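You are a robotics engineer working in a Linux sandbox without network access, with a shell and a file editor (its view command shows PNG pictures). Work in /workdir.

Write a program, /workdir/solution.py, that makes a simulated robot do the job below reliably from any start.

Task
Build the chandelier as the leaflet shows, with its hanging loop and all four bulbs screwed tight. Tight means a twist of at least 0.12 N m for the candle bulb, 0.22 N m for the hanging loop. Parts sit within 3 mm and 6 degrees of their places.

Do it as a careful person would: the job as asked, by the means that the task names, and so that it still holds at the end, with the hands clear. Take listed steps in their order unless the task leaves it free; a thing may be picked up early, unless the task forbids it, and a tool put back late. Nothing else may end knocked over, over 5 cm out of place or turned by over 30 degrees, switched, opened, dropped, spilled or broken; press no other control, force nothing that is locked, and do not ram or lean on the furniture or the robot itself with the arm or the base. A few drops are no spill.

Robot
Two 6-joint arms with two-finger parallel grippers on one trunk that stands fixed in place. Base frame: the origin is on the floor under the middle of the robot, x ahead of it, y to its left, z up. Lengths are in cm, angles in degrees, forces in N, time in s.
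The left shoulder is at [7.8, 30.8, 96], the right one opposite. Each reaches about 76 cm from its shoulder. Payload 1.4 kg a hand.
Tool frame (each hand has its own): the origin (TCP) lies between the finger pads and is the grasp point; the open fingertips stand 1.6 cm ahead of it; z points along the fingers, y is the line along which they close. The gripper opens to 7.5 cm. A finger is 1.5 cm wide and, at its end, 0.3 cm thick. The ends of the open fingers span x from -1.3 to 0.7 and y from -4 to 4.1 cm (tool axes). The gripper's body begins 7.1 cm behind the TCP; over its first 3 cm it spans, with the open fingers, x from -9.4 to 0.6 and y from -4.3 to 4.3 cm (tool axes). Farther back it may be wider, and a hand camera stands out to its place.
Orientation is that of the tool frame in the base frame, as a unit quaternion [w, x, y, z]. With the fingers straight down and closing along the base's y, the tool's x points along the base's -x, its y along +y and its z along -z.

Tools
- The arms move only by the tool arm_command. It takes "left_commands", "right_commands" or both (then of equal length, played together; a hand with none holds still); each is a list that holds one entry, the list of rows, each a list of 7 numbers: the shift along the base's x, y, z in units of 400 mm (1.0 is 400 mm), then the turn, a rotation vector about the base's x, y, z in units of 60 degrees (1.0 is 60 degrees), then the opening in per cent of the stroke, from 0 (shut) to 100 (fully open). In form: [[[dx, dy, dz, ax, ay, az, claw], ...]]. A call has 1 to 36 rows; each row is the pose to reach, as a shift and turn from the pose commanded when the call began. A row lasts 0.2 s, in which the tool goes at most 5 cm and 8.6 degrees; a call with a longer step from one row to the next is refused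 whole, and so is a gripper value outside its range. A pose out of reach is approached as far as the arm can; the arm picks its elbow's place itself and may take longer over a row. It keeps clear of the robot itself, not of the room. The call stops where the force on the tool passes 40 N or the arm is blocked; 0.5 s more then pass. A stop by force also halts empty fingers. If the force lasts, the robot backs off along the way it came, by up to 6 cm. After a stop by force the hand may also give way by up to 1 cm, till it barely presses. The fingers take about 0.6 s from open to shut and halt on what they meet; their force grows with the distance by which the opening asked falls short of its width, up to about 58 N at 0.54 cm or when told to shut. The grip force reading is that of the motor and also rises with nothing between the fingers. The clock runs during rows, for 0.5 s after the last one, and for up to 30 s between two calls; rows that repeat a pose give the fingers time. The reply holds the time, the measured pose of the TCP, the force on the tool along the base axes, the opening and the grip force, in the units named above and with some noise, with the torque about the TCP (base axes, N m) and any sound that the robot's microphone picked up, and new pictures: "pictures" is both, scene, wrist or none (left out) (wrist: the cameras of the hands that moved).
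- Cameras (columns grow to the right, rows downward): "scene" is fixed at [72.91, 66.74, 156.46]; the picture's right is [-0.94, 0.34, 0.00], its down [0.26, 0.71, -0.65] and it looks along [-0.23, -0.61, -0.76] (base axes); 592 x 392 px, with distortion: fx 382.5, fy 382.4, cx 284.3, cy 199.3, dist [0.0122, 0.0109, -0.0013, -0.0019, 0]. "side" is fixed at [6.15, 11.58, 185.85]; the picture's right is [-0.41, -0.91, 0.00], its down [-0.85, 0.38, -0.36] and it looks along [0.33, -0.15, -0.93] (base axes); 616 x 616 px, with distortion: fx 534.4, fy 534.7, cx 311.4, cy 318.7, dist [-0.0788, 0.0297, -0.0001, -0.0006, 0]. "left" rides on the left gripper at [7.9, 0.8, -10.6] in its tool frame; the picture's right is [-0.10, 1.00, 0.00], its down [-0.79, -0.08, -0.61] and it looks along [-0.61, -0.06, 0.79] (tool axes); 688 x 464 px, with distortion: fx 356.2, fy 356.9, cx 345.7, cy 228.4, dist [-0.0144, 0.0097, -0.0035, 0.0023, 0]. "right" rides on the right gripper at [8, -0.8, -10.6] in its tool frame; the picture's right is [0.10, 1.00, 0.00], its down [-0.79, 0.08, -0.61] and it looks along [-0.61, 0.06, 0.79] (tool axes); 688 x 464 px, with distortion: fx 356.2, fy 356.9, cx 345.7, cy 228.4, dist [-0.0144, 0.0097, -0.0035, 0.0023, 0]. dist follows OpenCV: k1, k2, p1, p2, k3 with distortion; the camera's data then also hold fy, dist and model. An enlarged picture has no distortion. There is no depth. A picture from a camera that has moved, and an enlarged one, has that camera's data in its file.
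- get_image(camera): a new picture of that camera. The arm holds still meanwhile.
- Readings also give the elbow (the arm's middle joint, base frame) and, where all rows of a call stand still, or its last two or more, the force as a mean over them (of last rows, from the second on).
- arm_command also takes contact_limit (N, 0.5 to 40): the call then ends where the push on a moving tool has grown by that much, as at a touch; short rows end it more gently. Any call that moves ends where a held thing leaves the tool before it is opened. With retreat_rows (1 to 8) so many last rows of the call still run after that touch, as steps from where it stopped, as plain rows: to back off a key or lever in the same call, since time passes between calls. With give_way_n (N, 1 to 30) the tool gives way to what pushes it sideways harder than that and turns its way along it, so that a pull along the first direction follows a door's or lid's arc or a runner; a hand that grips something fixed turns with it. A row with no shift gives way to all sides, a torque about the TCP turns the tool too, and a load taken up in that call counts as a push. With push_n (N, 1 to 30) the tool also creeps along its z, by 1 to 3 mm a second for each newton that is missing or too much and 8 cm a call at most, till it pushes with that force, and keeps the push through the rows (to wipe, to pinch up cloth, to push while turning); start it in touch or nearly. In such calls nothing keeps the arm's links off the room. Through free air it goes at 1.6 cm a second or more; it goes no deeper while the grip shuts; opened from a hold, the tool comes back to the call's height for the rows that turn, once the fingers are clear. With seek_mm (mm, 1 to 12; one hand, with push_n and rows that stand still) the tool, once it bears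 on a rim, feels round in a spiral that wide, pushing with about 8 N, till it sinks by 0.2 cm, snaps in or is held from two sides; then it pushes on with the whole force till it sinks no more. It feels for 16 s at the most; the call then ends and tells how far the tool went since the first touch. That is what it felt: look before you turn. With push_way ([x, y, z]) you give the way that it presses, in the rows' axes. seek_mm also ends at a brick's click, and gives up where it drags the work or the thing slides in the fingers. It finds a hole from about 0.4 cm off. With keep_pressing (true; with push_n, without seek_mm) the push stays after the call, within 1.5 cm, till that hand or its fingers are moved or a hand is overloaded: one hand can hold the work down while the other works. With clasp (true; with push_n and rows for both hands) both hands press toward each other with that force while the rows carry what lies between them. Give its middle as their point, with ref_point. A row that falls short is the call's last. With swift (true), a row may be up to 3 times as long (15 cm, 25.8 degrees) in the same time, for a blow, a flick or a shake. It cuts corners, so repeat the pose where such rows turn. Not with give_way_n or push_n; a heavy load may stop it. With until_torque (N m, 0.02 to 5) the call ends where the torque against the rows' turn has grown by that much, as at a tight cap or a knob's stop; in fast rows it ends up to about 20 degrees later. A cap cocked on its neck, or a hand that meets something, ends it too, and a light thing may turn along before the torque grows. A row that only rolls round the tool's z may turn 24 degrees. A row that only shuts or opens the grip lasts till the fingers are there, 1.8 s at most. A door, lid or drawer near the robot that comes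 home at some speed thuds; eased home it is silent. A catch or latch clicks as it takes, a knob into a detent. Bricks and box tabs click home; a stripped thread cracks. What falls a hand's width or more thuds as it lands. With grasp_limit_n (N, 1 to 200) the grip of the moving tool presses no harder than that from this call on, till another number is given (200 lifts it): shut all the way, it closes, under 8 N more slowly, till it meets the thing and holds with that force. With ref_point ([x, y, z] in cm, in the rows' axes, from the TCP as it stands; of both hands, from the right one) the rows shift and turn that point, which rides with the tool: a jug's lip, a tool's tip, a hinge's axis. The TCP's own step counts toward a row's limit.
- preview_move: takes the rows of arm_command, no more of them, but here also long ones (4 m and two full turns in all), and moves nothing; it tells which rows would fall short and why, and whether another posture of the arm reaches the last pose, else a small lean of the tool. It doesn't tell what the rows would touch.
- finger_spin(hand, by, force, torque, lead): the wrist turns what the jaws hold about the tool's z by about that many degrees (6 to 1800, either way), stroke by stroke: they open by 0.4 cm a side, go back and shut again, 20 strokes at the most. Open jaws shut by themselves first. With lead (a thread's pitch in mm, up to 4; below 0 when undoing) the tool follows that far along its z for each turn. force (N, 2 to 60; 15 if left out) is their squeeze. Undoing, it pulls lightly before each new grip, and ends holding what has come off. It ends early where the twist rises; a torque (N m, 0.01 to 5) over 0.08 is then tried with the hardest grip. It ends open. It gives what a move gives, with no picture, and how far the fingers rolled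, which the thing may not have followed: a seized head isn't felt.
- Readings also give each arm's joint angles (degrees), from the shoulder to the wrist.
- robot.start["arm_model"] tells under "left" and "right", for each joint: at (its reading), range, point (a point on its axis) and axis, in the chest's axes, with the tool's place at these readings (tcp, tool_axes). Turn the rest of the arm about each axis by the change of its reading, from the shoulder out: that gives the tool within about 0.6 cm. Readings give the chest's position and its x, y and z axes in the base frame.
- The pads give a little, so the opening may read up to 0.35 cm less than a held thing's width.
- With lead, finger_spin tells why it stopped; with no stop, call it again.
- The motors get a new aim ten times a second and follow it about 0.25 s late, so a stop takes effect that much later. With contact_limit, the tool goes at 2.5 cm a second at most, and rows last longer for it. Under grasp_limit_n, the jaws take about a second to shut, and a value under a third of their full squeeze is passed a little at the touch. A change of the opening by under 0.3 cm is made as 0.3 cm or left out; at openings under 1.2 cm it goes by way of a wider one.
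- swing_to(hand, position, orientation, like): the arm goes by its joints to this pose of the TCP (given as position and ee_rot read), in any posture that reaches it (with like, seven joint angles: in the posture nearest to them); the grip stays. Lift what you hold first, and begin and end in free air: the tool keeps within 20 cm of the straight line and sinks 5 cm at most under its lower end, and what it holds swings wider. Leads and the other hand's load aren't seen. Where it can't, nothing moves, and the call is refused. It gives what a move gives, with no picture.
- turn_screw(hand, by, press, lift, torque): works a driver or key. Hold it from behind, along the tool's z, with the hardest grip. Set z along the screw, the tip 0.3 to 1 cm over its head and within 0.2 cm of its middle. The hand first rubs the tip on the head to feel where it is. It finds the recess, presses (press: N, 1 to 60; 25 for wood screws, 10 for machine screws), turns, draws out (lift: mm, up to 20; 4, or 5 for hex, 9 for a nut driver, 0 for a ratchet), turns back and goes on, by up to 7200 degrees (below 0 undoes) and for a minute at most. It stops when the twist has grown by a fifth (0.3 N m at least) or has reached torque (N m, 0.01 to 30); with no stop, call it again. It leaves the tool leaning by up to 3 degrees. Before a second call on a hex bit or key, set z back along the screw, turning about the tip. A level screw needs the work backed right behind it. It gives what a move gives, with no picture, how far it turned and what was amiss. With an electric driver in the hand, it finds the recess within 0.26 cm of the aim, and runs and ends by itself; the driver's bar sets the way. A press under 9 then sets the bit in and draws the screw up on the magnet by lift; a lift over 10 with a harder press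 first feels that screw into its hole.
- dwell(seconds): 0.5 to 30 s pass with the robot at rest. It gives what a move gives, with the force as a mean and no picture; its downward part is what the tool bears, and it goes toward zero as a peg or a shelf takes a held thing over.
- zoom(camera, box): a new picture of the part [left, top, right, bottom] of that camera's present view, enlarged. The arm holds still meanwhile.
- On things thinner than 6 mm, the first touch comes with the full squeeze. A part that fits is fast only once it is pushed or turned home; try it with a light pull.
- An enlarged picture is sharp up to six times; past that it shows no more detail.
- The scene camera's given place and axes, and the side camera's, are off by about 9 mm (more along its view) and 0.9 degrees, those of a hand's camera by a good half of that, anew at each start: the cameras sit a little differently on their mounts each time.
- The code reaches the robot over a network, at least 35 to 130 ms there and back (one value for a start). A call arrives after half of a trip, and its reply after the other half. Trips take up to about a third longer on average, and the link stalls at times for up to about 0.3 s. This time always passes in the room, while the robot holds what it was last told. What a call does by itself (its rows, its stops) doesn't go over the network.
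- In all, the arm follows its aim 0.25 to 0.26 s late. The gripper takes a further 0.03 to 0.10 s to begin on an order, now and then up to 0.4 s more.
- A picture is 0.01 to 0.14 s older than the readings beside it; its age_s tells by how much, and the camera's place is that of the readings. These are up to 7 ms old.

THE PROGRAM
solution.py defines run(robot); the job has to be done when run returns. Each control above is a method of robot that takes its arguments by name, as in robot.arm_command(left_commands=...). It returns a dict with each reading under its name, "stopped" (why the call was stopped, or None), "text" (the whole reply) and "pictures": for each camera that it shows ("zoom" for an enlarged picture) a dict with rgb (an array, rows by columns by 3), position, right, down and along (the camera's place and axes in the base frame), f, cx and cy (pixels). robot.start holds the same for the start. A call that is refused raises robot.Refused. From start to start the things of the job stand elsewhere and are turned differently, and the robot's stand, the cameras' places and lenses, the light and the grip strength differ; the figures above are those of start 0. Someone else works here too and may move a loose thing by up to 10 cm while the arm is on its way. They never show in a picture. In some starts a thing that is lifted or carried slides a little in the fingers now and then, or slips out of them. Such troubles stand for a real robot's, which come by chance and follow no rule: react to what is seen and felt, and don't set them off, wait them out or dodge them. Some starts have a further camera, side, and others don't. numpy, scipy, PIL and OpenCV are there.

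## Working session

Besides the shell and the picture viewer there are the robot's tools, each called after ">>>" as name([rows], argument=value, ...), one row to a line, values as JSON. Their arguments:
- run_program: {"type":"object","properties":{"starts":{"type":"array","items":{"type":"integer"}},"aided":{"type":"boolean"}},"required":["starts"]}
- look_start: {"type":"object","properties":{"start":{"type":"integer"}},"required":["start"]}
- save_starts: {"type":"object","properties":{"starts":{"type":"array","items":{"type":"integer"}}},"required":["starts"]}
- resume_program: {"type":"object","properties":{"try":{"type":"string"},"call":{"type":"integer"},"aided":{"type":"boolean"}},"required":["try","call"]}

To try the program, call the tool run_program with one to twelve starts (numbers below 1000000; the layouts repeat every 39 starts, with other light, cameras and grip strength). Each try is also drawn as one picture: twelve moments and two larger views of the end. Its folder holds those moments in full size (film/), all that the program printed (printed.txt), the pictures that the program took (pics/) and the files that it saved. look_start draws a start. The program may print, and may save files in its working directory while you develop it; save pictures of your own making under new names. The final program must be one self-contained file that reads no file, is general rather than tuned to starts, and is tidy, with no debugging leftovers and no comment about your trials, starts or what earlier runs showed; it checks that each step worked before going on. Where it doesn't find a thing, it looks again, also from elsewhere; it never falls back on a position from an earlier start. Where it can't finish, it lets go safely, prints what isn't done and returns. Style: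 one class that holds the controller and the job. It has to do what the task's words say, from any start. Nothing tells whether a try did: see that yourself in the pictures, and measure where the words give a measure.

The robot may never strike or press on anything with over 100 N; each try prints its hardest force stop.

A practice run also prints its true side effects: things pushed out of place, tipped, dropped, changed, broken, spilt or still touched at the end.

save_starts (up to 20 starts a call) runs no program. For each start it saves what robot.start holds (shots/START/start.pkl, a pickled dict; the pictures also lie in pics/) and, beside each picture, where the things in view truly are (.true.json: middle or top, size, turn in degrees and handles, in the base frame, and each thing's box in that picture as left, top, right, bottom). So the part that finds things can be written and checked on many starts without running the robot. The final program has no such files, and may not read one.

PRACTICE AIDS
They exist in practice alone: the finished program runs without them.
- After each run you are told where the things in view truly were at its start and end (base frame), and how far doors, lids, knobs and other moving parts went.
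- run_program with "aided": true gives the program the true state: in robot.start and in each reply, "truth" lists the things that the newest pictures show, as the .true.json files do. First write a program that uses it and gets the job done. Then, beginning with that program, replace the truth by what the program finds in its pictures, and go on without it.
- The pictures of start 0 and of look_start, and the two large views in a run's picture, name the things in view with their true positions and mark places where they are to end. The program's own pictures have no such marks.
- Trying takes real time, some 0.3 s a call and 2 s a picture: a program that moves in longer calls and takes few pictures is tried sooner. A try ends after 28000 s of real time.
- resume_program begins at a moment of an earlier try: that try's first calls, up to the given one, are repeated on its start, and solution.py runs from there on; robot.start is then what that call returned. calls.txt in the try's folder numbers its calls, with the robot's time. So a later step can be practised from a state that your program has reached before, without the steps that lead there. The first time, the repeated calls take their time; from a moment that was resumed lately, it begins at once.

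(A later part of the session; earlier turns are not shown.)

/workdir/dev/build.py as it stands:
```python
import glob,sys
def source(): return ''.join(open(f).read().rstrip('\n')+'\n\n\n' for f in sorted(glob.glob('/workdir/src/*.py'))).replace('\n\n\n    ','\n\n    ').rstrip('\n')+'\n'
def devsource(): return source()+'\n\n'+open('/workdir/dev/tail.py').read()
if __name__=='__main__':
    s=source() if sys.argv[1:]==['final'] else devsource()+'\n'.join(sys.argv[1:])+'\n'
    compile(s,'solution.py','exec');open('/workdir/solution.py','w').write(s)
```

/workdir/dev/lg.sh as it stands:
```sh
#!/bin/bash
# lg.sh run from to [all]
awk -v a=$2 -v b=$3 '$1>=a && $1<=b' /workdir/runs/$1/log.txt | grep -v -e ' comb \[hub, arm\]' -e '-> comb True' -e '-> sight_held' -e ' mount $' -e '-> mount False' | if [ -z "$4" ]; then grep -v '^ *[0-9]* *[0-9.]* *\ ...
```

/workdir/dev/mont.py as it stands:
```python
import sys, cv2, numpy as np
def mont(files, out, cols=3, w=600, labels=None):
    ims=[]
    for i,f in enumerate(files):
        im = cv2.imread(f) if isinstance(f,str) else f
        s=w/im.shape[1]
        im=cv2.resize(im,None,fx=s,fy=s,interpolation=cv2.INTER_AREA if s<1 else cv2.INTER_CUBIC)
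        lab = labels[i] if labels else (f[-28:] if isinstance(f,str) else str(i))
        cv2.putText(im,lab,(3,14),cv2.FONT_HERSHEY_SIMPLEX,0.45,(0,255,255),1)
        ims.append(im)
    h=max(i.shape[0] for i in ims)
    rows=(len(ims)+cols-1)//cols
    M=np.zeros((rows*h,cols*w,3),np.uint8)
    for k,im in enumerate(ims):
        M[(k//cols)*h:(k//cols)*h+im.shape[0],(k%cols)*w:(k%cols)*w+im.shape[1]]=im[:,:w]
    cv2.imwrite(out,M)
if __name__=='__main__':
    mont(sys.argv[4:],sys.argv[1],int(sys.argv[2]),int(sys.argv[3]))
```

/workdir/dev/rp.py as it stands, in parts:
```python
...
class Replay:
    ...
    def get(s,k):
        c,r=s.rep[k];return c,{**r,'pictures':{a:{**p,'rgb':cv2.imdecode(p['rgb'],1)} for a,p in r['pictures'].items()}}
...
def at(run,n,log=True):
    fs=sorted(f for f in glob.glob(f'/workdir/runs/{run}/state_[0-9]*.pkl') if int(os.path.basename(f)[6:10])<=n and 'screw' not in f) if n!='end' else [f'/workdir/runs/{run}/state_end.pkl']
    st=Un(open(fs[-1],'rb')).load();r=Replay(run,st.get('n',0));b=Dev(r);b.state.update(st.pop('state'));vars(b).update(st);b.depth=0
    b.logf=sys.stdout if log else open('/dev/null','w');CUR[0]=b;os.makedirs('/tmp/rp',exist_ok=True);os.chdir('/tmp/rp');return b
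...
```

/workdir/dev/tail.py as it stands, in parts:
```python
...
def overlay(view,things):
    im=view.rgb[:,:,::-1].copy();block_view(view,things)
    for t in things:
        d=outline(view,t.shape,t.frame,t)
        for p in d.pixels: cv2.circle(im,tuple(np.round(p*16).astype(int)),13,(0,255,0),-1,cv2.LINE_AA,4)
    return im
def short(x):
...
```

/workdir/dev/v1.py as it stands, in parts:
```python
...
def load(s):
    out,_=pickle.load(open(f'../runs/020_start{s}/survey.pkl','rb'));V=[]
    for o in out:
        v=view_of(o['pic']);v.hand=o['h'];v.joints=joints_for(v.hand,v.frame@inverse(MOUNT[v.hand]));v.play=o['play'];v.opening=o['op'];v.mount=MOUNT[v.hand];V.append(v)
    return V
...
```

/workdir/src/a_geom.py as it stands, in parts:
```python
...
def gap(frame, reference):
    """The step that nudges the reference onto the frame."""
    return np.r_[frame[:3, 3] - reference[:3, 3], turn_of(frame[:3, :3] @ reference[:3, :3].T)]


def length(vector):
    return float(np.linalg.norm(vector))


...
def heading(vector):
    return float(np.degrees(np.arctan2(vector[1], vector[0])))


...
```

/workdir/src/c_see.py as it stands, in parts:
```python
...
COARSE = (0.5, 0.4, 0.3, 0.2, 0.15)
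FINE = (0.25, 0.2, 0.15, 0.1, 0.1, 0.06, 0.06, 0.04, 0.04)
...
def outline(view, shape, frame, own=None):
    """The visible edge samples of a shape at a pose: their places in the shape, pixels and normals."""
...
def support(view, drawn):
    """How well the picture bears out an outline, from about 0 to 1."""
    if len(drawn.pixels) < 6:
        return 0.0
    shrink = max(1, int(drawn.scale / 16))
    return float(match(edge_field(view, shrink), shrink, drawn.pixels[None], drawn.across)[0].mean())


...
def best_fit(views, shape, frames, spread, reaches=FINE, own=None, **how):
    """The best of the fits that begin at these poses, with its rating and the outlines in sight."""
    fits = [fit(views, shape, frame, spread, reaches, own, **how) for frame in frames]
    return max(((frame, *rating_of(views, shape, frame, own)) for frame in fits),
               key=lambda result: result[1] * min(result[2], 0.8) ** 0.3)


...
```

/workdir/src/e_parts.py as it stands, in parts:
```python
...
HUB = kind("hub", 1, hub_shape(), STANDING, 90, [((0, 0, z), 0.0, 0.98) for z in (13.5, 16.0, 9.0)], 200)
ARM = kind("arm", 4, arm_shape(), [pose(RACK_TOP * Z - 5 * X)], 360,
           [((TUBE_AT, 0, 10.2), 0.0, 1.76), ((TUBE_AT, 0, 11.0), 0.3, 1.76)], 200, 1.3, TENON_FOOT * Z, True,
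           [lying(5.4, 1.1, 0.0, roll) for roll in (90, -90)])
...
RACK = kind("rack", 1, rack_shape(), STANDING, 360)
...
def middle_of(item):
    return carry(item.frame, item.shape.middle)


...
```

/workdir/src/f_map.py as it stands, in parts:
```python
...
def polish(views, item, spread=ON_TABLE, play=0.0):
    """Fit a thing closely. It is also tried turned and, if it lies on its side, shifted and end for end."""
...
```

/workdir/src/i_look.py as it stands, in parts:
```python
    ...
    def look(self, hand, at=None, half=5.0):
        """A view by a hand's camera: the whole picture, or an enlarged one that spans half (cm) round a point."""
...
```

```bash
cd /workdir/dev; W=170 ./lg.sh 025_start13 134 225 all | cut -c1-170 | head -130
```

```text
 134 310.6 -> grip 2.92 
 135 312.0 . l 4 [22.47 4. 90.14] miss [.12 .1 -.03 -.15 -.18 .26] [-. -1. -4.] op 2.92
 135 312.0 finish
 135 312.0 inspect
 136 312.0 fit sight_base .76 share .72 [.04 -.05 .2 -.22 -.04 -.08]
 136 312.0 fit height_of .64 share .94 [.04 -.07 .05 -.34 .46 .44]
 136 312.0 -> height_of .05 
 136 312.0 -> inspect .05 
 136 312.0 mount
 136 312.0 -> choose {cost=1.99 item=arm@[44.24 16.09 80.7] seat=seat:arm-90 hand=left grasp=<[9.6 . 10.2] tilt 38 yaw 120> opening=4.16 drop=0.00 yaw=0.00} 
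 136 312.0 take
 137 316.1 . l 12 [44.28 20.51 89.85] miss [.04 -.2 .25 -.34 .01 -.28] [-2. -1. 2.] op 4.14
 138 316.1 comb [arm] [44.24 16.09 80.7] True
 139 320.1 . l 12 [39.39 16.43 92.] miss [-.12 -.05 -.1 .06 .04 .13] [-2. 1. -1.] op 4.14
 141 323.9 . l 5 [41.38 16.03 88.01] miss [-.21 .08 -.02 .11 .61 -.44] [-3. 1. -.] op 4.14
 143 327.6 . l 8 [38.79 25.93 92.96] miss [.12 -.07 -.04 -.05 -.17 .19] [1. -1. .] op 4.14
 145 332.1 . l 10 [40.63 7.41 91.57] miss [.02 -.09 -.11 .11 .04 .13] [-4. 3. -2.] op 4.14
 147 337.2 . l 14 [50.64 22.48 96.69] miss [.03 .02 -.09 -.03 .43 -.01] [-4. 1. -2.] op 4.14
 149 342.1 . l 13 [24.47 20.66 87.9] miss [-.14 -. .12 .24 .08 -.25] [5. -1. .] op 4.14
 150 342.1 -> sight_loose False arm@[44.24 16.09 80.7] .16 cpu 10.3
 150 342.1 -> take SETBACK the arm is not where it was cpu 10.3
 150 342.1 -> mount SETBACK the arm is not where it was cpu 10.7
 150 342.1 PRINT Setback: the arm is not where it was.
 150 342.1 mount
 150 342.1 -> choose {cost=3.87 item=arm@[33.84 16.09 80.7] seat=seat:arm-90 hand=left grasp=<[9.6 . 10.2] tilt 38 yaw 120> opening=4.16 drop=0.00 yaw=0.00} 
 150 342.1 take
 151 347.0 . l 11 [33.83 20.77 89.72] miss [-.01 .05 .12 .07 -.22 -.05] [. 1. 2.] op 4.14
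 152 347.0 -> sight_loose True arm@[33.84 16.05 80.71] .69 
 153 348.6 . l 3 [33.76 20.72 86.29] miss [-.07 .05 -.02 -.06 -.03 .24] [-2. 3. .] op 4.14
 154 349.8 . l 3 [33.71 20.63 84.82] miss [-.13 -.05 .01 .13 .35 -.32] [. -2. 2.] op 4.14
 155 351.0 -> grip 1.69 
 156 353.0 . l 6 [33.66 20.57 92.41] miss [-.02 -.04 -.1 .07 .17 -.14] [-2. 2. -5.] op 1.69 tip [4.65 14.08 8.1]
 156 353.0 insert
 157 359.3 . l 24 [40.28 -13.82 88.29] miss [.16 .07 .03 .08 .06 .19] [-7. 7. -2.] op 1.69 tip [4.11 -4.36 4.04]
 157 359.3 feel_in
 159 359.3 fit sight_held .78 share 1.34 [-.13 -.12 -.12 .04 -.53 -.31]
 159 359.3 -> aim_at <[33.41 -7.02 74.] tilt 0 yaw -46> 
 160 361.2 . l 2 [39.3 -13.78 87.81] miss [-.05 .07 -.05 .1 .5 .3] [10. -10. -2.] op 1.69 tip [.08 .06 1.01]
 162 361.2 fit sight_held .79 share 1.34 [. . .01 -.02 -.04 .03]
 162 361.2 -> aim_at <[33.41 -7.02 74.] tilt 0 yaw -46> 
 163 362.9 . l 2 [39.27 -13.81 87.22] miss [-.08 .05 -.14 .28 .44 .01] [-1. 1. .] op 1.69 tip [.09 .1 .44]
 164 364.2 . l 3 [39.15 -13.81 86.38] miss [-.2 .05 -.28 .31 .37 -.2] F[-. -. -1.2] [-2. 2. -1.] op 1.69 tip [.01 .12 -.4]
 164 364.2 tip [.01 .12 -.4]
 165 365.6 . l 4 [39.18 -13.81 87.05] miss [-.06 .13 -.31 .39 .4 .22] [-. . -4.] op 1.69 tip [.09 .18 .28]
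 166 366.9 . l 3 [39.18 -13.75 86.4] miss [-.15 .13 -.26 .27 .19 .15] F[-. -. -1.2] [7. -7. -1.] op 1.69 tip [.05 .16 -.4]
 166 366.9 tip [.05 .16 -.4]
 167 368.4 . l 4 [39.27 -14.03 87.54] miss [. -.1 .18 -.25 .18 -.16] [-2. . -3.] op 1.69 tip [.24 -.12 .67]
 168 370.1 . l 5 [39.41 -14.05 87.15] miss [.06 -.19 .49 -.66 -.06 .4] F[-. -. -1.2] [4. -6. 5.] op 1.69 tip [.27 -.33 .21]
 168 370.1 tip [.27 -.33 .21]
 169 374.0 . l 16 [40.22 -13.95 84.92] miss [-.06 -.15 -.46 -.05 .06 -.13] F[-. . -1.2] [7. -6. -.] op 1.69 tip [-.06 -.14 -1.16]
 169 374.0 tip [-.06 -.14 -1.16]
 169 374.0 -> feel_in <[33.36 -7.15 74.] tilt 0 yaw -46> cpu 1.0
 169 374.0 tip [. . .9]
 169 374.0 rock_down
 169 374.0 tip [. . .9]
 170 378.6 . l 20 [39.94 -14.08 84.15] miss [-.1 -. .13 -.02 -.16 -.21] F[-. -. -2.5] [-8. 10. 2.] op 1.69 tip [-.17 -.06 .1]
 171 379.9 . l 1 [39.92 -14.12 84.23] miss [.01 -.02 .08 -.18 -. -.08] F[-. -. -.5] [3. -1. 2.] op 1.69 tip [-.11 -.07 .16]
 172 381.0 -> grip 2.99 
 173 382.4 . l 4 [40. -14.12 88.52] miss [.18 .09 -.49 .12 -.23 -.11] [. -1. .] op 2.99
 173 382.4 finish
 173 382.4 inspect
 174 382.4 fit height_of .74 share .43 [-.05 .05 .01 -.43 .04 -.21]
 174 382.4 -> height_of .01 
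 174 382.4 -> inspect .01 
 174 382.4 mount
 174 382.4 -> choose {cost=6.77 item=arm@[26.29 24.37 80.7] seat=seat:arm180 hand=left grasp=<[9.6 . 10.2] tilt 52 yaw -150> opening=4.16 drop=0.00 yaw=0.00} 
 174 382.4 take
 175 387.1 . l 17 [23.5 20.59 89.92] miss [.01 -.09 .33 .01 -.17 -.07] [2. . 1.] op 4.18
 176 387.1 -> sight_loose True arm@[26.21 24.32 80.71] .7 
 177 389.0 . l 3 [23.32 20.61 86.45] miss [-.09 -.04 .15 .02 -.15 -.05] [-. -1. 1.] op 4.18
 178 390.4 . l 4 [23.37 20.69 84.96] miss [-.03 .07 .15 -.15 .02 -.02] [-. -1. 2.] op 4.18
 179 391.5 -> grip 1.69 
 180 393.3 . l 6 [23.52 20.72 92.67] miss [.16 .04 .01 .13 -.69 -.08] [-. . -4.] op 1.69 tip [-3.88 35.49 8.44]
 180 393.3 insert
 181 399.0 . l 18 [22.38 -13.49 88.03] miss [.08 .17 -.22 .53 .01 .49] [-2. 5. -1.] op 1.69 tip [-4.36 .37 3.77]
 181 399.0 feel_in
 183 399.0 fit sight_held .62 share .86 [-.16 -.03 -.15 .28 .38 .2]
 183 399.0 -> aim_at <[29.17 -6.96 74.] tilt 0 yaw -136> 
 184 400.7 . l 2 [23.29 -13.49 87.86] miss [.05 .15 -.13 .47 -.06 .52] [-2. 1. -.] op 1.69 tip [-.07 .4 .93]
 186 400.7 fit sight_held .57 share .86 [-.01 .01 . .09 .01 .06]
 186 400.7 -> aim_at <[29.17 -6.96 74.] tilt 0 yaw -136> 
 187 402.6 . l 2 [23.25 -13.52 87.29] miss [. .11 -.2 .22 .16 .05] [-4. 4. .] op 1.69 tip [-.28 .16 .31]
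 188 403.9 . l 3 [23.15 -13.35 86.34] miss [-.31 .2 -.45 .72 .48 -.08] F[-. -. -1.2] [1. . .] op 1.69 tip [-.63 .32 -.62]
 188 403.9 tip [-.63 .32 -.62]
 189 405.4 . l 4 [23.25 -13.62 87.3] miss [. .01 -.19 .37 .09 -.1] [-. -. -4.] op 1.69 tip [-.26 .07 .34]
 190 406.7 . l 3 [22.97 -13.31 86.3] miss [-.27 .33 -.49 1.11 .84 .24] F[-. -. -1.2] [. -. .] op 1.69 tip [-.69 .54 -.64]
 190 406.7 tip [-.69 .54 -.64]
 191 408.4 . l 5 [23.16 -13.63 87.34] miss [.02 .04 -.15 .16 .23 .31] [. -. -4.] op 1.69 tip [-.31 .11 .34]
 192 409.6 . l 3 [23. -13.38 86.4] miss [-.16 .29 -.39 .82 .62 .17] F[-. -. -1.2] [-1. . .] op 1.69 tip [-.53 .44 -.56]
 192 409.6 tip [-.53 .44 -.56]
 193 413.5 . l 16 [22.32 -13.4 85.1] miss [-.06 .22 -.45 .83 .22 .2] F[. -. -1.2] [3. -4. -1.] op 1.69 tip [-.28 .28 -1.08]
 193 413.5 tip [-.28 .28 -1.08]
 193 413.5 -> feel_in <[28.89 -6.69 74.] tilt 0 yaw -136> cpu .8
 193 413.5 tip [. . .98]
 193 413.5 rock_down
 193 413.5 tip [. . .98]
 194 418.1 . l 20 [21.56 -13.46 84.4] miss [-.4 -.07 .23 -.42 1.14 -.46] F[-. -. -2.5] [-3. 4. 1.] op 1.69 tip [-.53 -.18 .04]
 195 419.8 . l 1 [21.64 -13.52 84.49] miss [.03 -.07 .09 -.02 -.14 .07] F[-. -. -.5] [-2. 2. -.] op 1.69 tip [-.61 -.32 .14]
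 196 420.9 -> grip 2.99 
 197 422.3 . l 4 [21.74 -13.91 89.62] miss [.21 -.28 .26 -.84 -.45 -.23] [-. -. -3.] op 2.99
 197 422.3 finish
 197 422.3 inspect
 198 422.3 fit height_of .06 share .28 [. -. .86 .15 .07 .17]
 199 429.4 . l 28 [17.06 41.08 103.92] miss [-.16 -.24 .04 .08 -.09 -.07] [1. -. -1.] op 2.99
 200 433.6 . r 18 [23.12 -13.74 94.17] miss [-.02 -.05 -.02 -.23 .29 -.19] [-2. -2. -1.] op 3.96
 201 433.6 fit sight_base .72 share .52 [.06 .33 -.02 .14 .01 .33]
 201 433.6 fit height_of -.02 share .92 [. -. .27 .11 .34 -.83]
 201 433.6 find_chandelier
 202 436.4 . r 7 [29.8 -9.5 96.17] miss [-.04 -.01 .01 .03 -.04 .] [-4. -2. -3.] op 3.96
 203 436.4 fit sight_base .58 share .67 [-.04 -.06 .01 .05 -.09 44.88]
 203 436.4 fit sight_base .65 share .64 [.01 .08 -.01 -.01 -.04 -.14]
 203 436.4 fit sight_base .63 share .72 [-.01 -.01 -.06 . .01 -.3]
 203 436.4 fit sight_base .04 share .31 [-.14 -.05 -.01 -. .01 .24]
 203 436.4 fit sight_base .73 share .50 [. .01 -. .15 -.02 .05]
 204 441.3 . r 6 [24.57 -12.46 92.82] miss [.05 -.05 .02 -.03 -.23 .02] [3. 2. 2.] op 3.96
 205 441.3 fit sight_base .67 share .81 [.06 .01 .02 .16 -.1 -.06]
 205 441.3 fit height_of -.02 share .97 [-.01 . 2.03 -.13 -.02 -.12]
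 206 446.2 . r 18 [23.56 -9.11 92.36] miss [.01 -.04 -.01 -.2 -.07 .21] [. 1. 1.] op 3.96
 207 446.2 fit sight_base .65 share .85 [.27 -.22 .01 -.04 -.34 -.27]
 207 446.2 fit height_of .02 share .95 [-. -.01 1.12 .12 -.21 -.2]
 207 446.2 comb [arm] [25.56 -10.48 80.1] True
 208 451.3 . r 18 [24.05 -15.1 92.57] miss [-.01 .03 .02 .1 -.11 .02] [-1. 1. -1.] op 3.96
 210 455.0 . r 6 [25.11 -13.62 90.57] miss [.04 -.09 .09 .07 .17 -.32] [-2. -5. -1.] op 3.96
 212 462.3 . r 24 [24.54 -19.06 87.24] miss [-.02 .03 -.04 -.14 .22 .33] [-2. -1. 1.] op 3.96
 214 469.0 . r 19 [22.15 -4.34 93.89] miss [-.02 .04 .06 -.01 .13 -.54] [-1. -3. -2.] op 3.96
 216 474.7 . r 16 [37.62 -18.83 94.38] miss [-.01 .11 -.02 -.03 .13 .58] [-5. -. -2.] op 3.96
 218 481.5 . r 21 [44.84 -2.88 88.65] miss [.09 -.14 -.06 .01 .11 -.15] [-10. -7. -1.] op 3.96
 220 487.8 . r 20 [22.98 -43.63 88.52] miss [-.14 .02 .08 -.01 .11 -.18] [4. -2. 1.] op 3.96
 221 487.8 -> finish SETBACK the arm has fallen off its seat cpu 17.7
 221 487.8 -> mount SETBACK the arm has fallen off its seat cpu 20.3
```

```bash
cd /workdir; ls runs/025_start13 | head -80 | tr '\n' ' '; python dev/mont.py /tmp/m.png 2 688 runs/025_start13/v0150_sight_loose.jpg runs/025_start13/v0183_aim_at.jpg runs/025_start13/v0198_height_of.jpg runs/025_start13/v0205_height_of.jpg
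```

```text
calls.txt film film.png log.txt pics printed.txt replies.pkl solution.py state_0000_survey.pkl state_0042_make_room.pkl state_0055_make_room.pkl state_0069_make_room.pkl state_0083_make_room.pkl state_0095_make_room.pkl state_0095_mount.pkl state_0116_mount.pkl state_0136_mount.pkl state_0150_mount.pkl state_0174_mount.pkl state_0221_mount.pkl state_0270_mount.pkl state_0317_mount.pkl state_end.pkl v0044_sight_loose.jpg v0055_sight_loose.jpg v0058_sight_loose.jpg v0069_sight_loose.jpg v0072_sight_loose.jpg v0083_sight_loose.jpg v0085_sight_loose.jpg v0098_sight_loose.jpg v0105_aim_at.jpg v0108_aim_at.jpg v0116_height_of.jpg v0118_sight_loose.jpg v0125_aim_at.jpg v0128_aim_at.jpg v0136_height_of.jpg v0150_sight_loose.jpg v0152_sight_loose.jpg v0159_aim_at.jpg v0162_aim_at.jpg v0174_height_of.jpg v0176_sight_loose.jpg v0183_aim_at.jpg v0186_aim_at.jpg v0198_height_of.jpg v0201_height_of.jpg v0205_height_of.jpg v0207_height_of.jpg v0270_sight_loose.jpg 
```

View /tmp/m.png

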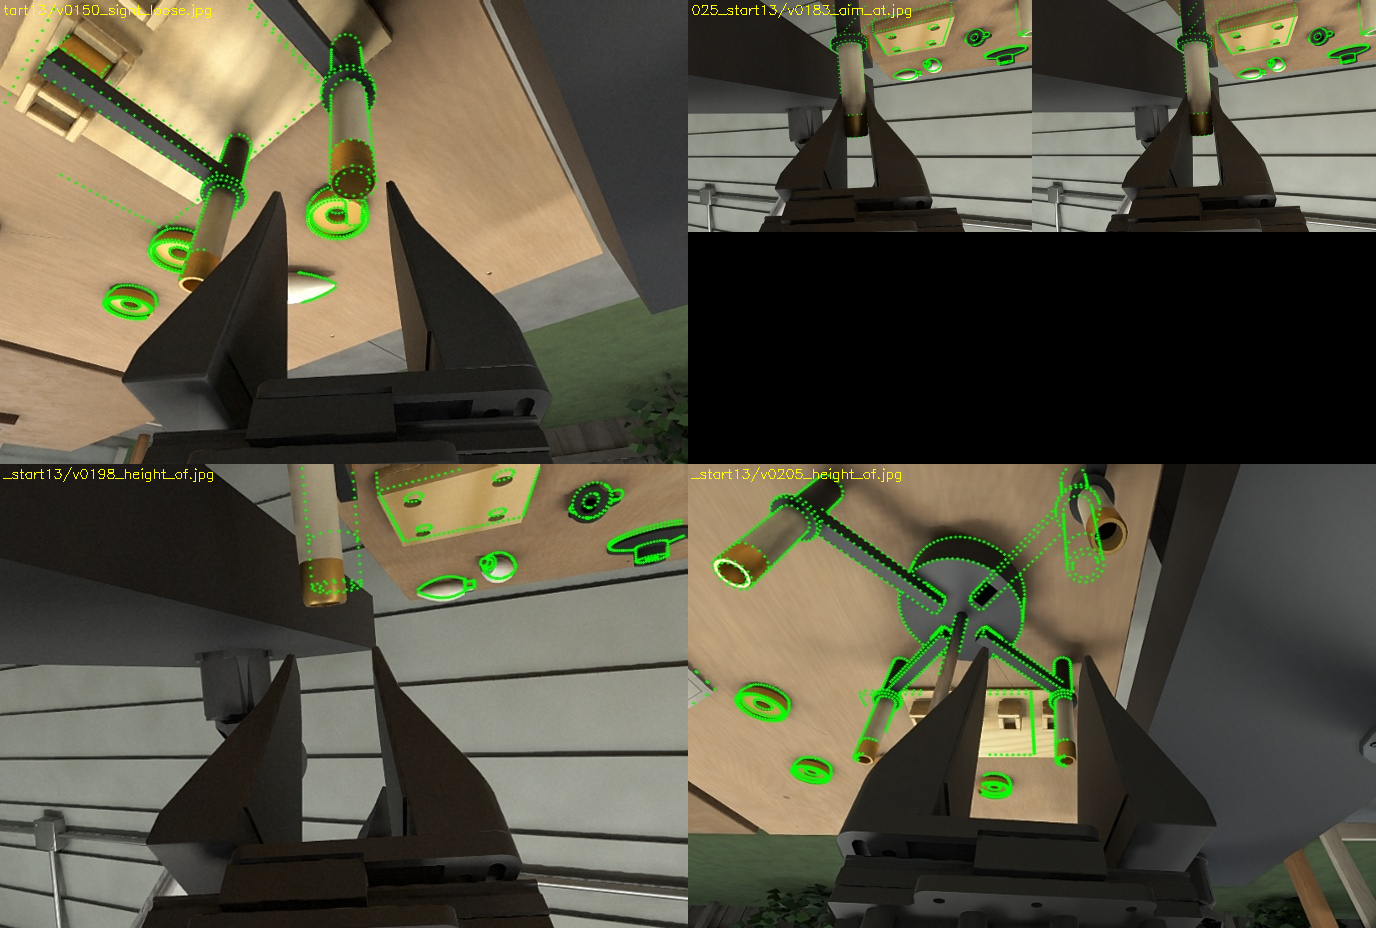

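```bash
cd /workdir/dev; cat > /tmp/a.py <<'E'
from rp import *
b=at('025_start13',136,False)
c,r=b.robot.get(138);print(c)
b.robot.n=137;b.state.update(b.robot.get(137)[1]);
v=b.look('left')
item=min((t for t in b.things if t.kind is ARM),key=lambda t:length(middle_of(t)-[44.24,16.09,80.7]))
im=overlay(v,b.things);d=outline(v,item.shape,item.frame,item);print(d.share,support(v,d))
f0=item.frame
polish([v],item,(1.0,1.0,0.1,0.3,0.3,10.0),play=1.0);print(item.rating,item.sightings,gap(item.frame,f0))
im2=overlay(v,b.things)
print(best_fit([v],item.shape,[f0],(1.0,1.0,0.1,0.3,0.3,10.0),COARSE+FINE[3:6],item)[1:])
cv2.imwrite('/tmp/m.png',np.hstack([im,im2]))
E
python /tmp/a.py 2>&1 || PYTHONPATH=/workdir/dev python /tmp/a.py
```

```text
Traceback (most recent call last):
  File "/tmp/a.py", line 2, in <module>
    b=at('025_start13',136,False)
      ^^
NameError: name 'at' is not definedTraceback (most recent call last):
  File "/tmp/a.py", line 1, in <module>
    from rp import *
  File "/workdir/dev/rp.py", line 4, in <module>
    exec(devsource())
    ~~~~^^^^^^^^^^^^^
  File "<string>", line 5, in <module>
ModuleNotFoundError: No module named 'cv2'
```

View /tmp/m.png

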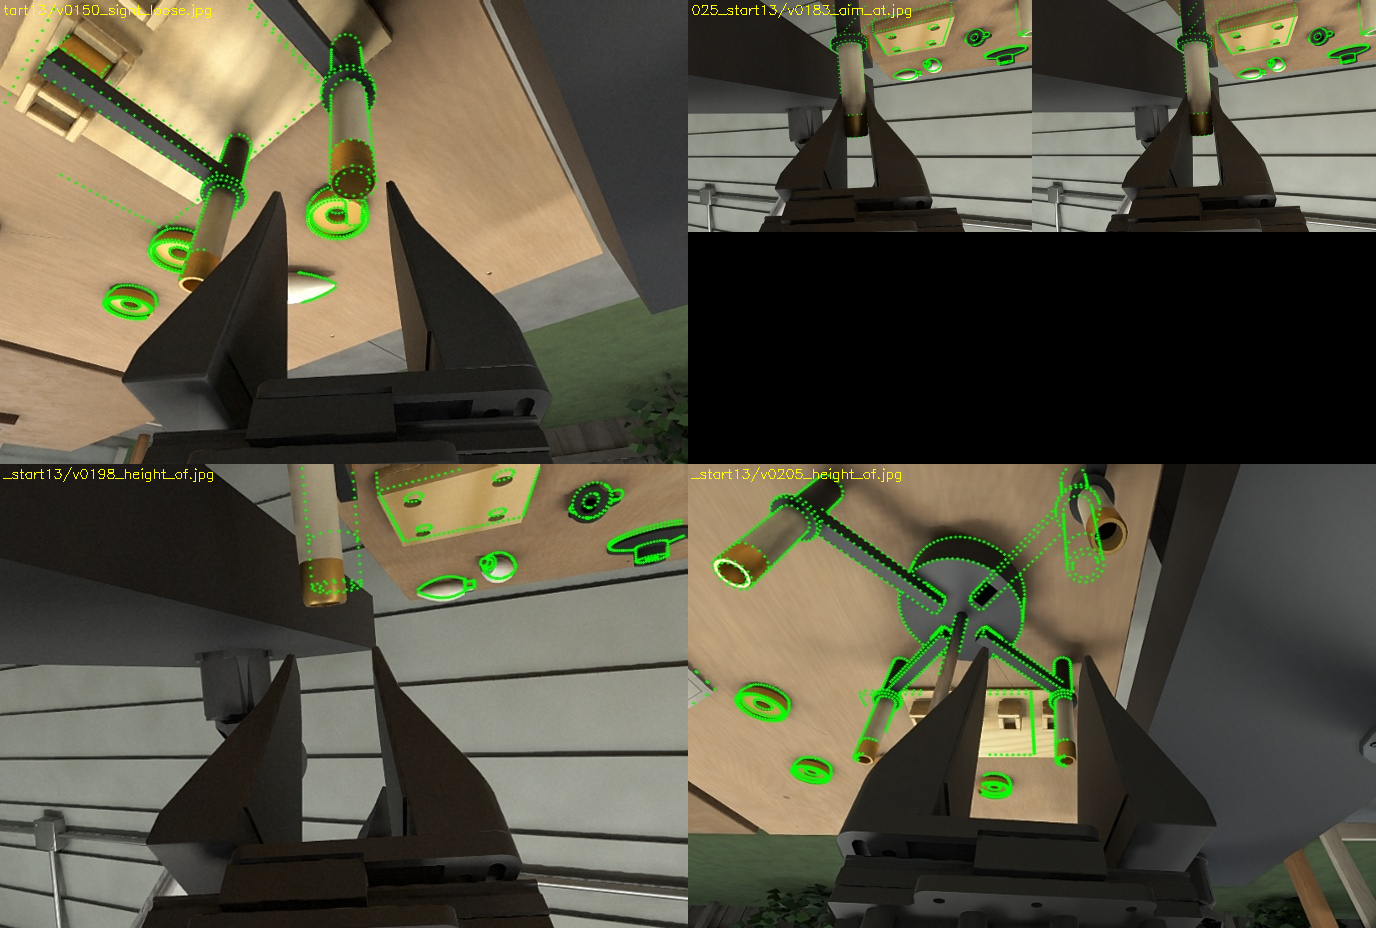

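```bash
cd /workdir/dev; python - < /tmp/a.py
```

```text
get_image
0.3667953667953668 -0.07515426725149155
0.16235306859016418 0.311284046692607 [-0.06 -1.09 -0.01  0.02 -0.01  3.15]
(np.float64(-0.044638391584157944), np.float64(0.3783783783783784))
```

View /tmp/m.png

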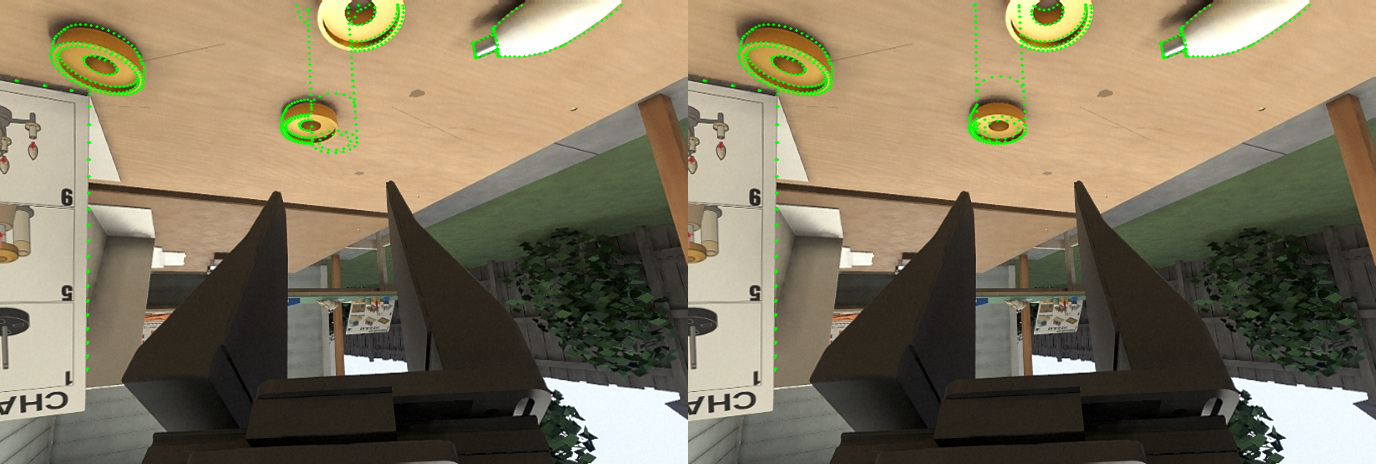

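```bash
cd /workdir/dev; python - <<'E'
from rp import *
for n in (42,95,150,174):
    b=at('025_start13',n,False)
    print(n,[short(t)+f' {heading(t.frame[:3,0]):.0f}' for t in b.things if t.kind in(ARM,RACK,HUB)])
import glob
for f in glob.glob('/workdir/shots/13/pics/*.true.json')[:1]:
    j=json.load(open(f))
    for t in (j if isinstance(j,list) else j.get('things',j)): 
        if 'arm' in str(t.get('name')) or 'rack' in str(t.get('name')): print({k:v for k,v in t.items() if k!='box'})
E
cd /workdir; python dev/mont.py /tmp/m.png 3 460 runs/025_start13/film/*  2>&1 | tail -1; ls runs/025_start13/film
```

```text
42 ['hub@[48.   -3.79 83.21] 74', 'rack@[36.44 15.26 75.5 ] 90', 'arm@[44.24 16.09 80.7 ] 90', 'arm@[39.04 16.09 80.7 ] 90', 'arm@[33.84 16.09 80.7 ] 90', 'arm@[28.64 16.09 80.7 ] 90']
95 ['hub@[31.4  -4.65 83.2 ] 44', 'rack@[36.44 15.26 75.5 ] 90', 'arm@[44.24 16.09 80.7 ] 90', 'arm@[39.04 16.09 80.7 ] 90', 'arm@[33.84 16.09 80.7 ] 90', 'arm@[28.64 16.09 80.7 ] 90']
150 ['hub@[31.32 -4.87 83.2 ] 44', 'rack@[36.44 15.26 75.5 ] 90', 'arm@[36.97  0.68 80.05] 45', 'arm@[33.84 16.09 80.7 ] 90', 'arm@[25.75  0.73 80.15] 135', 'arm@[26.29 24.37 80.7 ] -127']
174 ['hub@[31.32 -4.87 83.2 ] 44', 'rack@[36.44 15.26 75.5 ] 90', 'arm@[36.97  0.68 80.05] 45', 'arm@[ 36.83 -10.54  80.11] -46', 'arm@[25.75  0.73 80.15] 135', 'arm@[26.29 24.37 80.7 ] -127']
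{'name': 'chandelier arm', 'centre': [23.5, 15.9, 80.7], 'size': [11.9, 2.7, 12.2], 'yaw': 90.0, 'tilt': 0, 'foot_top_z': [74.6, 86.8]}
{'name': 'chandelier arm', 'centre': [28.7, 15.9, 80.7], 'size': [11.9, 2.7, 12.2], 'yaw': 90.0, 'tilt': 0, 'foot_top_z': [74.6, 86.8]}
{'name': 'chandelier arm', 'centre': [33.9, 15.9, 80.7], 'size': [11.9, 2.7, 12.2], 'yaw': 90.0, 'tilt': 0, 'foot_top_z': [74.6, 86.8]}
{'name': 'chandelier arm', 'centre': [39.1, 15.9, 80.7], 'size': [11.9, 2.7, 12.2], 'yaw': 90.0, 'tilt': 0, 'foot_top_z': [74.6, 86.8]}
00_0s.png
01_29s.png
02_73s.png
03_108s.png
04_154s.png
05_206s.png
06_286s.png
07_359s.png
08_446s.png
09_561s.png
10_778s.png
11_909s.png
```

```bash
cd /workdir; python dev/mont.py /tmp/m.png 3 560 $(ls runs/025_start2/film/* | tail -1) $(ls runs/025_start8/film/* | tail -1) $(ls runs/025_start13/film/* | tail -1) runs/025_start2/v02[5-9]*_height_of.jpg | tail -1; ls runs/025_start2/*.jpg | tr '\n' ' ' | sed 's/runs.025_start2.//g'; cd dev; ./lg.sh 025_start2 236 322 | head -60
```

```text
v0044_sight_loose.jpg v0055_sight_loose.jpg v0058_sight_loose.jpg v0070_sight_loose.jpg v0073_sight_loose.jpg v0084_sight_loose.jpg v0087_sight_loose.jpg v0098_sight_loose.jpg v0100_sight_loose.jpg v0112_sight_loose.jpg v0119_aim_at.jpg v0122_aim_at.jpg v0134_height_of.jpg v0136_sight_loose.jpg v0143_aim_at.jpg v0146_aim_at.jpg v0154_height_of.jpg v0156_sight_loose.jpg v0163_aim_at.jpg v0166_aim_at.jpg v0174_height_of.jpg v0176_height_of.jpg v0178_sight_loose.jpg v0185_aim_at.jpg v0188_aim_at.jpg v0198_aim_at.jpg v0201_aim_at.jpg v0207_aim_at.jpg v0210_aim_at.jpg v0216_aim_at.jpg v0219_aim_at.jpg v0227_aim_at.jpg v0230_aim_at.jpg v0244_sight_loose.jpg v0246_sight_loose.jpg v0253_aim_at.jpg v0256_aim_at.jpg v0264_height_of.jpg v0266_height_of.jpg v0270_height_of.jpg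 v0272_height_of.jpg v0325_sight_loose.jpg v0327_sight_loose.jpg v0334_aim_at.jpg v0342_sight_loose.jpg v0346_sight_loose.jpg v0353_aim_at.jpg v0356_aim_at.jpg v0368_height_of.jpg v0370_height_of.jpg v0372_sight_loose.jpg v0379_aim_at.jpg v0382_aim_at.jpg v0390_height_of.jpg v0392_height_of.jpg  236 447.2 -> insert SETBACK the arm does not go onto its seat cpu 7.2
 236 447.2 -> mount SETBACK the arm does not go onto its seat cpu 7.8
 236 447.2 PRINT Setback: the arm does not go onto its seat.
 237 448.0 -> grip 1.68 
 237 448.0 set_down
 239 454.4 fit sight_held .77 share .29 [.17 .11 -.2 -.16 -.66 -.36]
 240 456.1 rock_down
 240 456.1 tip [-.2 -.2 2.04]
 242 461.6 -> grip 3.00 
 244 463.0 -> sight_loose True arm@[28.76 20.94 80.72] .79 
 244 463.0 mount
 244 463.0 -> choose {cost=7.33 item=arm@[28.76 20.94 80.72] seat=seat:arm-90 hand=left grasp=<[9.6 . 10.2] tilt 15 yaw -30> opening=4.16 drop=0.00 yaw=0.00} 
 244 463.0 take
 246 465.7 -> sight_loose True arm@[28.76 20.95 80.75] .81 
 249 469.5 -> grip 1.68 
 250 471.3 insert
 251 477.9 feel_in
 253 477.9 fit sight_held .68 share .60 [.14 .09 -.22 -.51 .17 -.24]
 253 477.9 fit sight_base .74 share .44 [-.09 .01 -.08 .18 .29 .07]
 253 477.9 -> aim_at <[29.31 -3.13 73.93] tilt 0 yaw -134> 
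 256 480.0 fit sight_held .67 share .60 [.01 -.01 -.02 .04 -.03 .02]
 256 480.0 fit sight_base .71 share .41 [.1 -.13 -.02 .05 .11 .]
 256 480.0 -> aim_at <[29.46 -3.28 74.] tilt 0 yaw -134> cpu .7
 258 483.4 tip [.15 -.03 .56]
 259 487.2 tip [-.31 -.28 -.11]
 259 487.2 -> feel_in <[29.15 -3.56 74.] tilt 0 yaw -134> cpu 1.3
 259 487.2 tip [. . 1.95]
 259 487.2 rock_down
 259 487.2 tip [. . 1.95]
 262 494.1 -> grip 2.98 
 263 495.5 finish
 263 495.5 inspect
 264 495.5 fit sight_base .74 share .30 [-.16 . -.01 .02 .2 -.41]
 264 495.5 fit height_of .06 share .61 [. . 1.06 -.06 -.16 -.03]
 266 499.5 fit sight_base .63 share .51 [.1 -.09 .07 -.25 .18 -.]
 266 499.5 fit height_of .04 share .85 [.01 .01 .93 .07 .14 -.04]
 266 499.5 find_chandelier
 268 502.3 fit sight_base .49 share .75 [-.12 -.06 .11 -.17 .1 44.79]
 268 502.3 fit sight_base .64 share .38 [-.01 -.04 .01 -.01 -. .01]
 268 502.3 fit sight_base .74 share .92 [. -.01 .09 -.2 .14 .06]
 268 502.3 fit sight_base .61 share .29 [-.03 .02 -.03 -.04 .06 -.11]
 268 502.3 fit sight_base .06 share .92 [.13 -.58 .02 .01 -.05 .27]
 270 507.7 fit sight_base .61 share .56 [.08 .08 .08 -.11 .17 .37]
 270 507.7 fit height_of .07 share .94 [-. . .14 .14 -.14 .12]
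 272 509.9 fit sight_base .53 share .35 [-.01 -.05 -.03 .04 .09 -.1]
 272 509.9 fit height_of .04 share .90 [-. -. .03 .18 -.06 -.]
 272 509.9 comb [arm] [25.84 -6.95 80.1] True
 322 648.8 -> comb False cpu 35.7
 322 648.8 -> mount True cpu 43.4
 322 648.8 mount
 322 648.8 -> choose {cost=2.63 item=cover@[24.26 -51.55 75.5] seat=seat:cover0 hand=right grasp=<[-.13 -.13 3.08] tilt 15 yaw 45> opening=5.60 drop=4.40 yaw=120.00} 
 322 648.8 take
```

View /tmp/m.png

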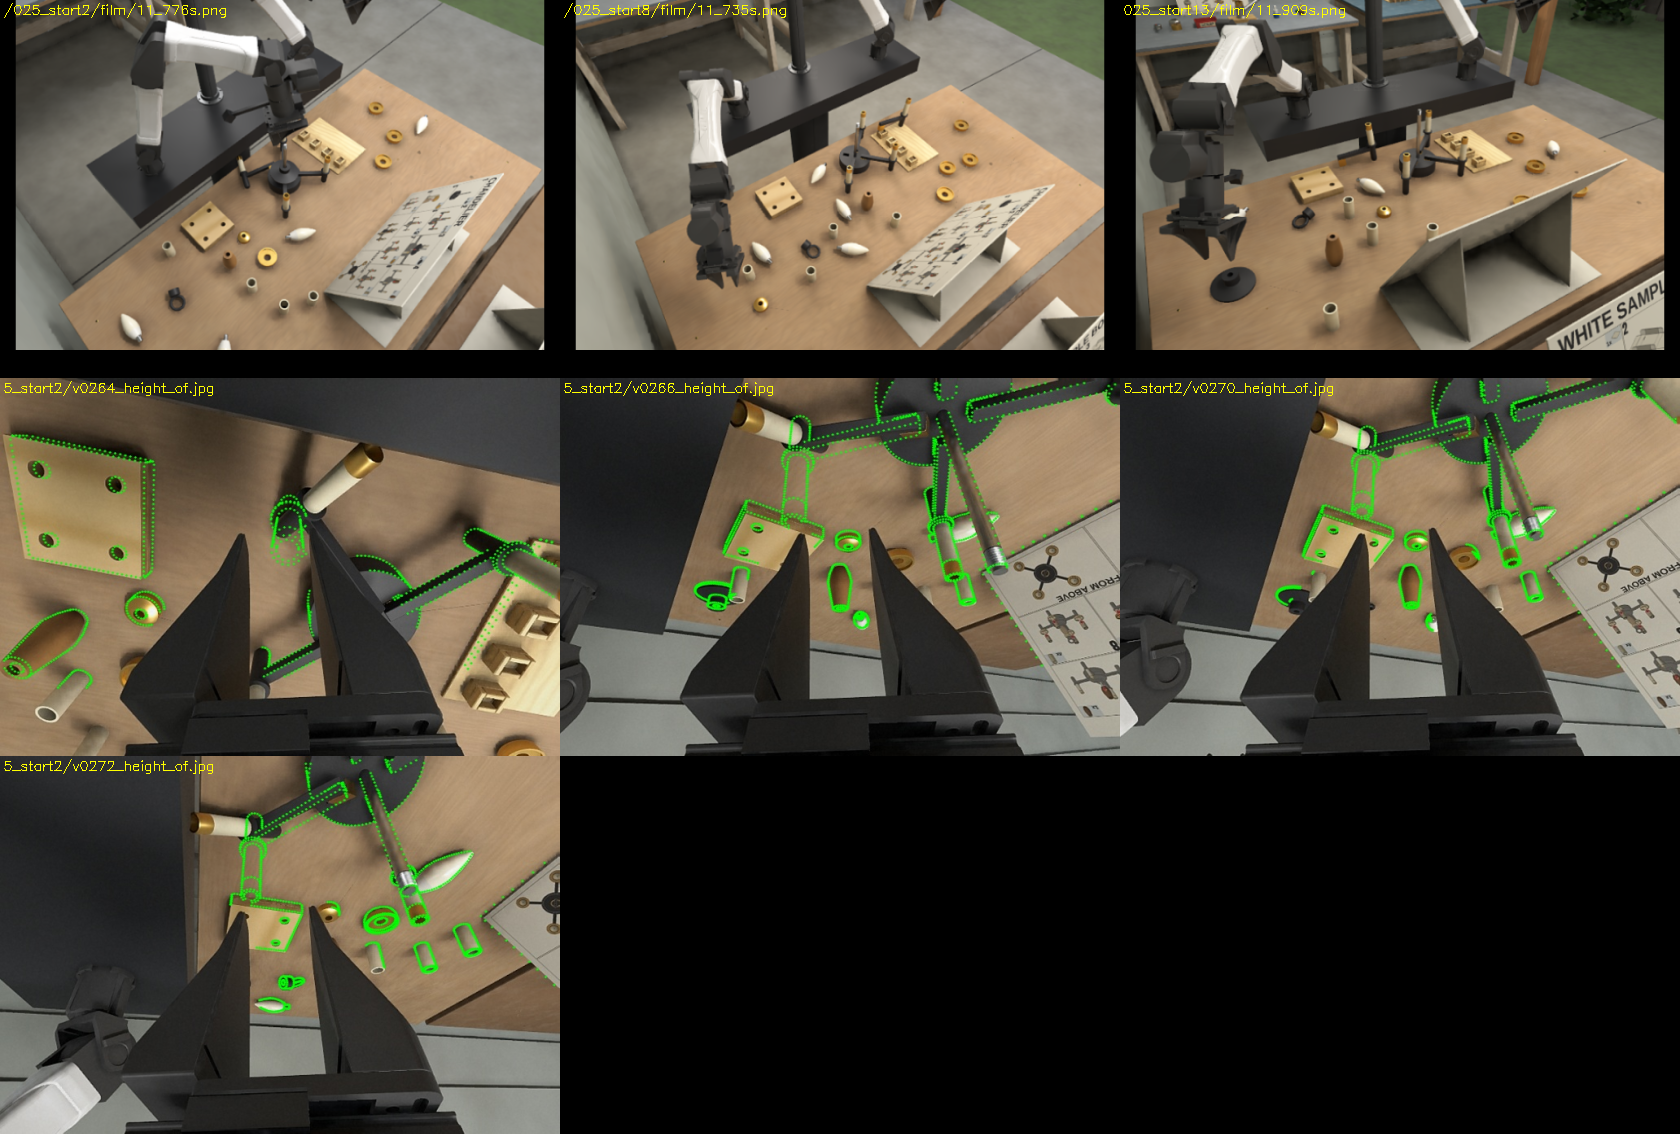

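```bash
cd /workdir/dev; W=200 ./lg.sh 025_start1 263 272 all | head -40; python - <<'E'
import json,glob,numpy as np
for n in range(20):
    seen={}
    for f in glob.glob(f'/workdir/shots/{n}/pics/*.true.json'):
        j=json.load(open(f))
        for t in (j if isinstance(j,list) else j.get('things',j)):
            c=t.get('centre')
            if c: seen[(t['name'],round(c[0]),round(c[1]))]=min(np.hypot(c[0]-6,abs(c[1])-30),99)
    print(n,[(k[0].split()[-1],k[1],k[2],round(v)) for k,v in sorted(seen.items(),key=lambda e:-e[1])[:4] if v>50])
E
```

```text
 263 513.1 . r 3 [32.36 -6.22 97.46] miss [-.05 -.04 -.02 .06 .15 .03] [-1. -1. -3.] op 5.16
 263 513.1 -> mount True cpu 3.1
 263 513.1 mount
 263 513.1 -> choose {cost=6.40 item=collar@[72.2 -37.75 74.8] seat=seat:collar0 hand=right grasp=<[-.61 .35 1.81] tilt 45 yaw 150> opening=4.70 drop=0.40 yaw=75.00} 
 263 513.1 take
 264 519.7 . r 27 [71.41 -37.64 79.8] miss [-.13 .09 -.51 .02 .14 .23] [-8. . 2.] op 4.66
 265 519.7 -> sight_loose True collar@[72.77 -37.77 74.68] .69 
 266 521.1 . r 2 [72.38 -37.5 77.25] miss [.2 -.08 .09 -.12 -.61 -.18] [-16. . 1.] op 4.66
 267 522.5 . r 4 [72.03 -37.4 75.3] miss [-.12 .02 -.39 -.01 .26 .02] [-. 1. 3.] op 4.67
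 268 523.5 . r 1 [72.33 -37.3 76.65] miss [.17 .12 .98 -.07 -.2 .19] [13. -1. -3.] op 4.66
 268 523.5 -> take SETBACK the fingers do not get down beside the brass collar 
 268 523.5 -> mount SETBACK the fingers do not get down beside the brass collar cpu .6
 268 523.5 PRINT Setback: the fingers do not get down beside the brass collar.
 269 524.8 . r 3 [72.14 -37.28 79.52] miss [-.18 .03 -.29 -.04 .27 -.04] [-2. . -3.] op 4.66
 269 524.8 mount
 269 524.8 -> choose {cost=9.60 item=collar@[72.77 -37.77 74.68] seat=seat:collar0 hand=right grasp=<[-.61 .35 1.81] tilt 45 yaw 150> opening=4.70 drop=0.40 yaw=75.00} 
 269 524.8 take
 270 525.8 . r 1 [72.45 -37.32 81.09] miss [.27 .1 .94 .01 -.9 -.03] [12. -. -2.] op 4.66
 271 525.8 -> sight_loose True collar@[73.92 -37.92 74.82] .71 
 271 525.8 -> take SETBACK the right arm cannot reach its aim 
 271 525.8 -> mount SETBACK the right arm cannot reach its aim 
 271 525.8 PRINT Setback: the right arm cannot reach its aim.
 271 525.8 mount
 271 525.8 -> choose {cost=inf item=collar@[73.92 -37.92 74.82] seat=seat:collar0} 
 271 525.8 -> choose_spot {cost=inf} 
 271 525.8 -> mount SETBACK no hand can move the brass collar 
 271 525.8 PRINT Setback: no hand can move the brass collar.
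 271 525.8 mount
 271 525.8 -> choose {cost=inf item=collar@[73.92 -37.92 74.82] seat=seat:collar0} 
 271 525.8 -> choose_spot {cost=inf} 
 271 525.8 -> mount SETBACK no hand can move the brass collar 
 271 525.8 PRINT Setback: no hand can move the brass collar.
 271 525.8 Traceback (most recent call last):
 271 525.8 PRINT calls 271 cpu 80 MB 363 seated 6
0 [('cup', 66, 0, 67), ('sleeve', 68, -33, 63), ('cup', 61, 14, 58), ('collar', 60, -22, 55)]
1 [('collar', 73, -38, 67), ('cup', 59, 16, 55), ('sleeve', 60, -37, 54), ('hub', 54, -9, 53)]
2 [('sleeve', 62, -23, 57), ('hub', 53, 6, 53), ('sleeve', 58, -30, 53)]
3 [('collar', 58, 8, 57), ('cup', 60, 22, 55), ('cup', 56, 49, 54), ('column', 50, 3, 52)]
4 [('sleeve', 67, -22, 61), ('hub', 56, -1, 58), ('collar', 61, -17, 57), ('cup', 61, 28, 55)]
5 [('cup', 66, -3, 66), ('cup', 64, 9, 62), ('sleeve', 65, -15, 61), ('cup', 60, 37, 55)]
6 [('sleeve', 60, 0, 61), ('column', 64, -37, 58), ('cup', 62, 15, 58), ('cover', 56, -52, 54)]
7 [('sleeve', 59, -24, 53)]
8 [('cup', 65, 10, 62), ('collar', 63, -54, 62), ('sleeve', 64, -10, 62), ('sleeve', 64, -39, 59)]
9 [('cup', 55, 3, 56), ('sleeve', 55, -11, 53), ('hub', 54, 14, 51), ('cup', 51, 54, 51)]
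10 [('cup', 74, 45, 70), ('cup', 64, 29, 58), ('column', 61, -39, 56), ('hub', 53, 11, 51)]
11 [('sleeve', 61, 7, 60), ('cup', 61, 16, 57), ('cup', 60, 45, 56), ('cup', 59, 28, 53)]
12 [('cup', 59, 49, 56), ('sleeve', 58, -14, 55), ('column', 59, -22, 54), ('cup', 58, 32, 52)]
13 [('sleeve', 68, -46, 64), ('cup', 59, 10, 57), ('cup', 61, 26, 55), ('sleeve', 59, -18, 54)]
14 [('collar', 57, 7, 56)]
15 [('collar', 64, -3, 64), ('sleeve', 64, -35, 58), ('cup', 62, 27, 56), ('column', 59, -43, 55)]
16 [('column', 68, 2, 68), ('cup', 72, 32, 66), ('sleeve', 63, -9, 61), ('collar', 65, -39, 59)]
17 [('cup', 69, 19, 64), ('cover', 67, -40, 62), ('sleeve', 60, -23, 54), ('cup', 57, 13, 54)]
18 []
19 [('cup', 71, 23, 65), ('column', 53, 4, 54), ('cup', 50, -6, 50)]
```

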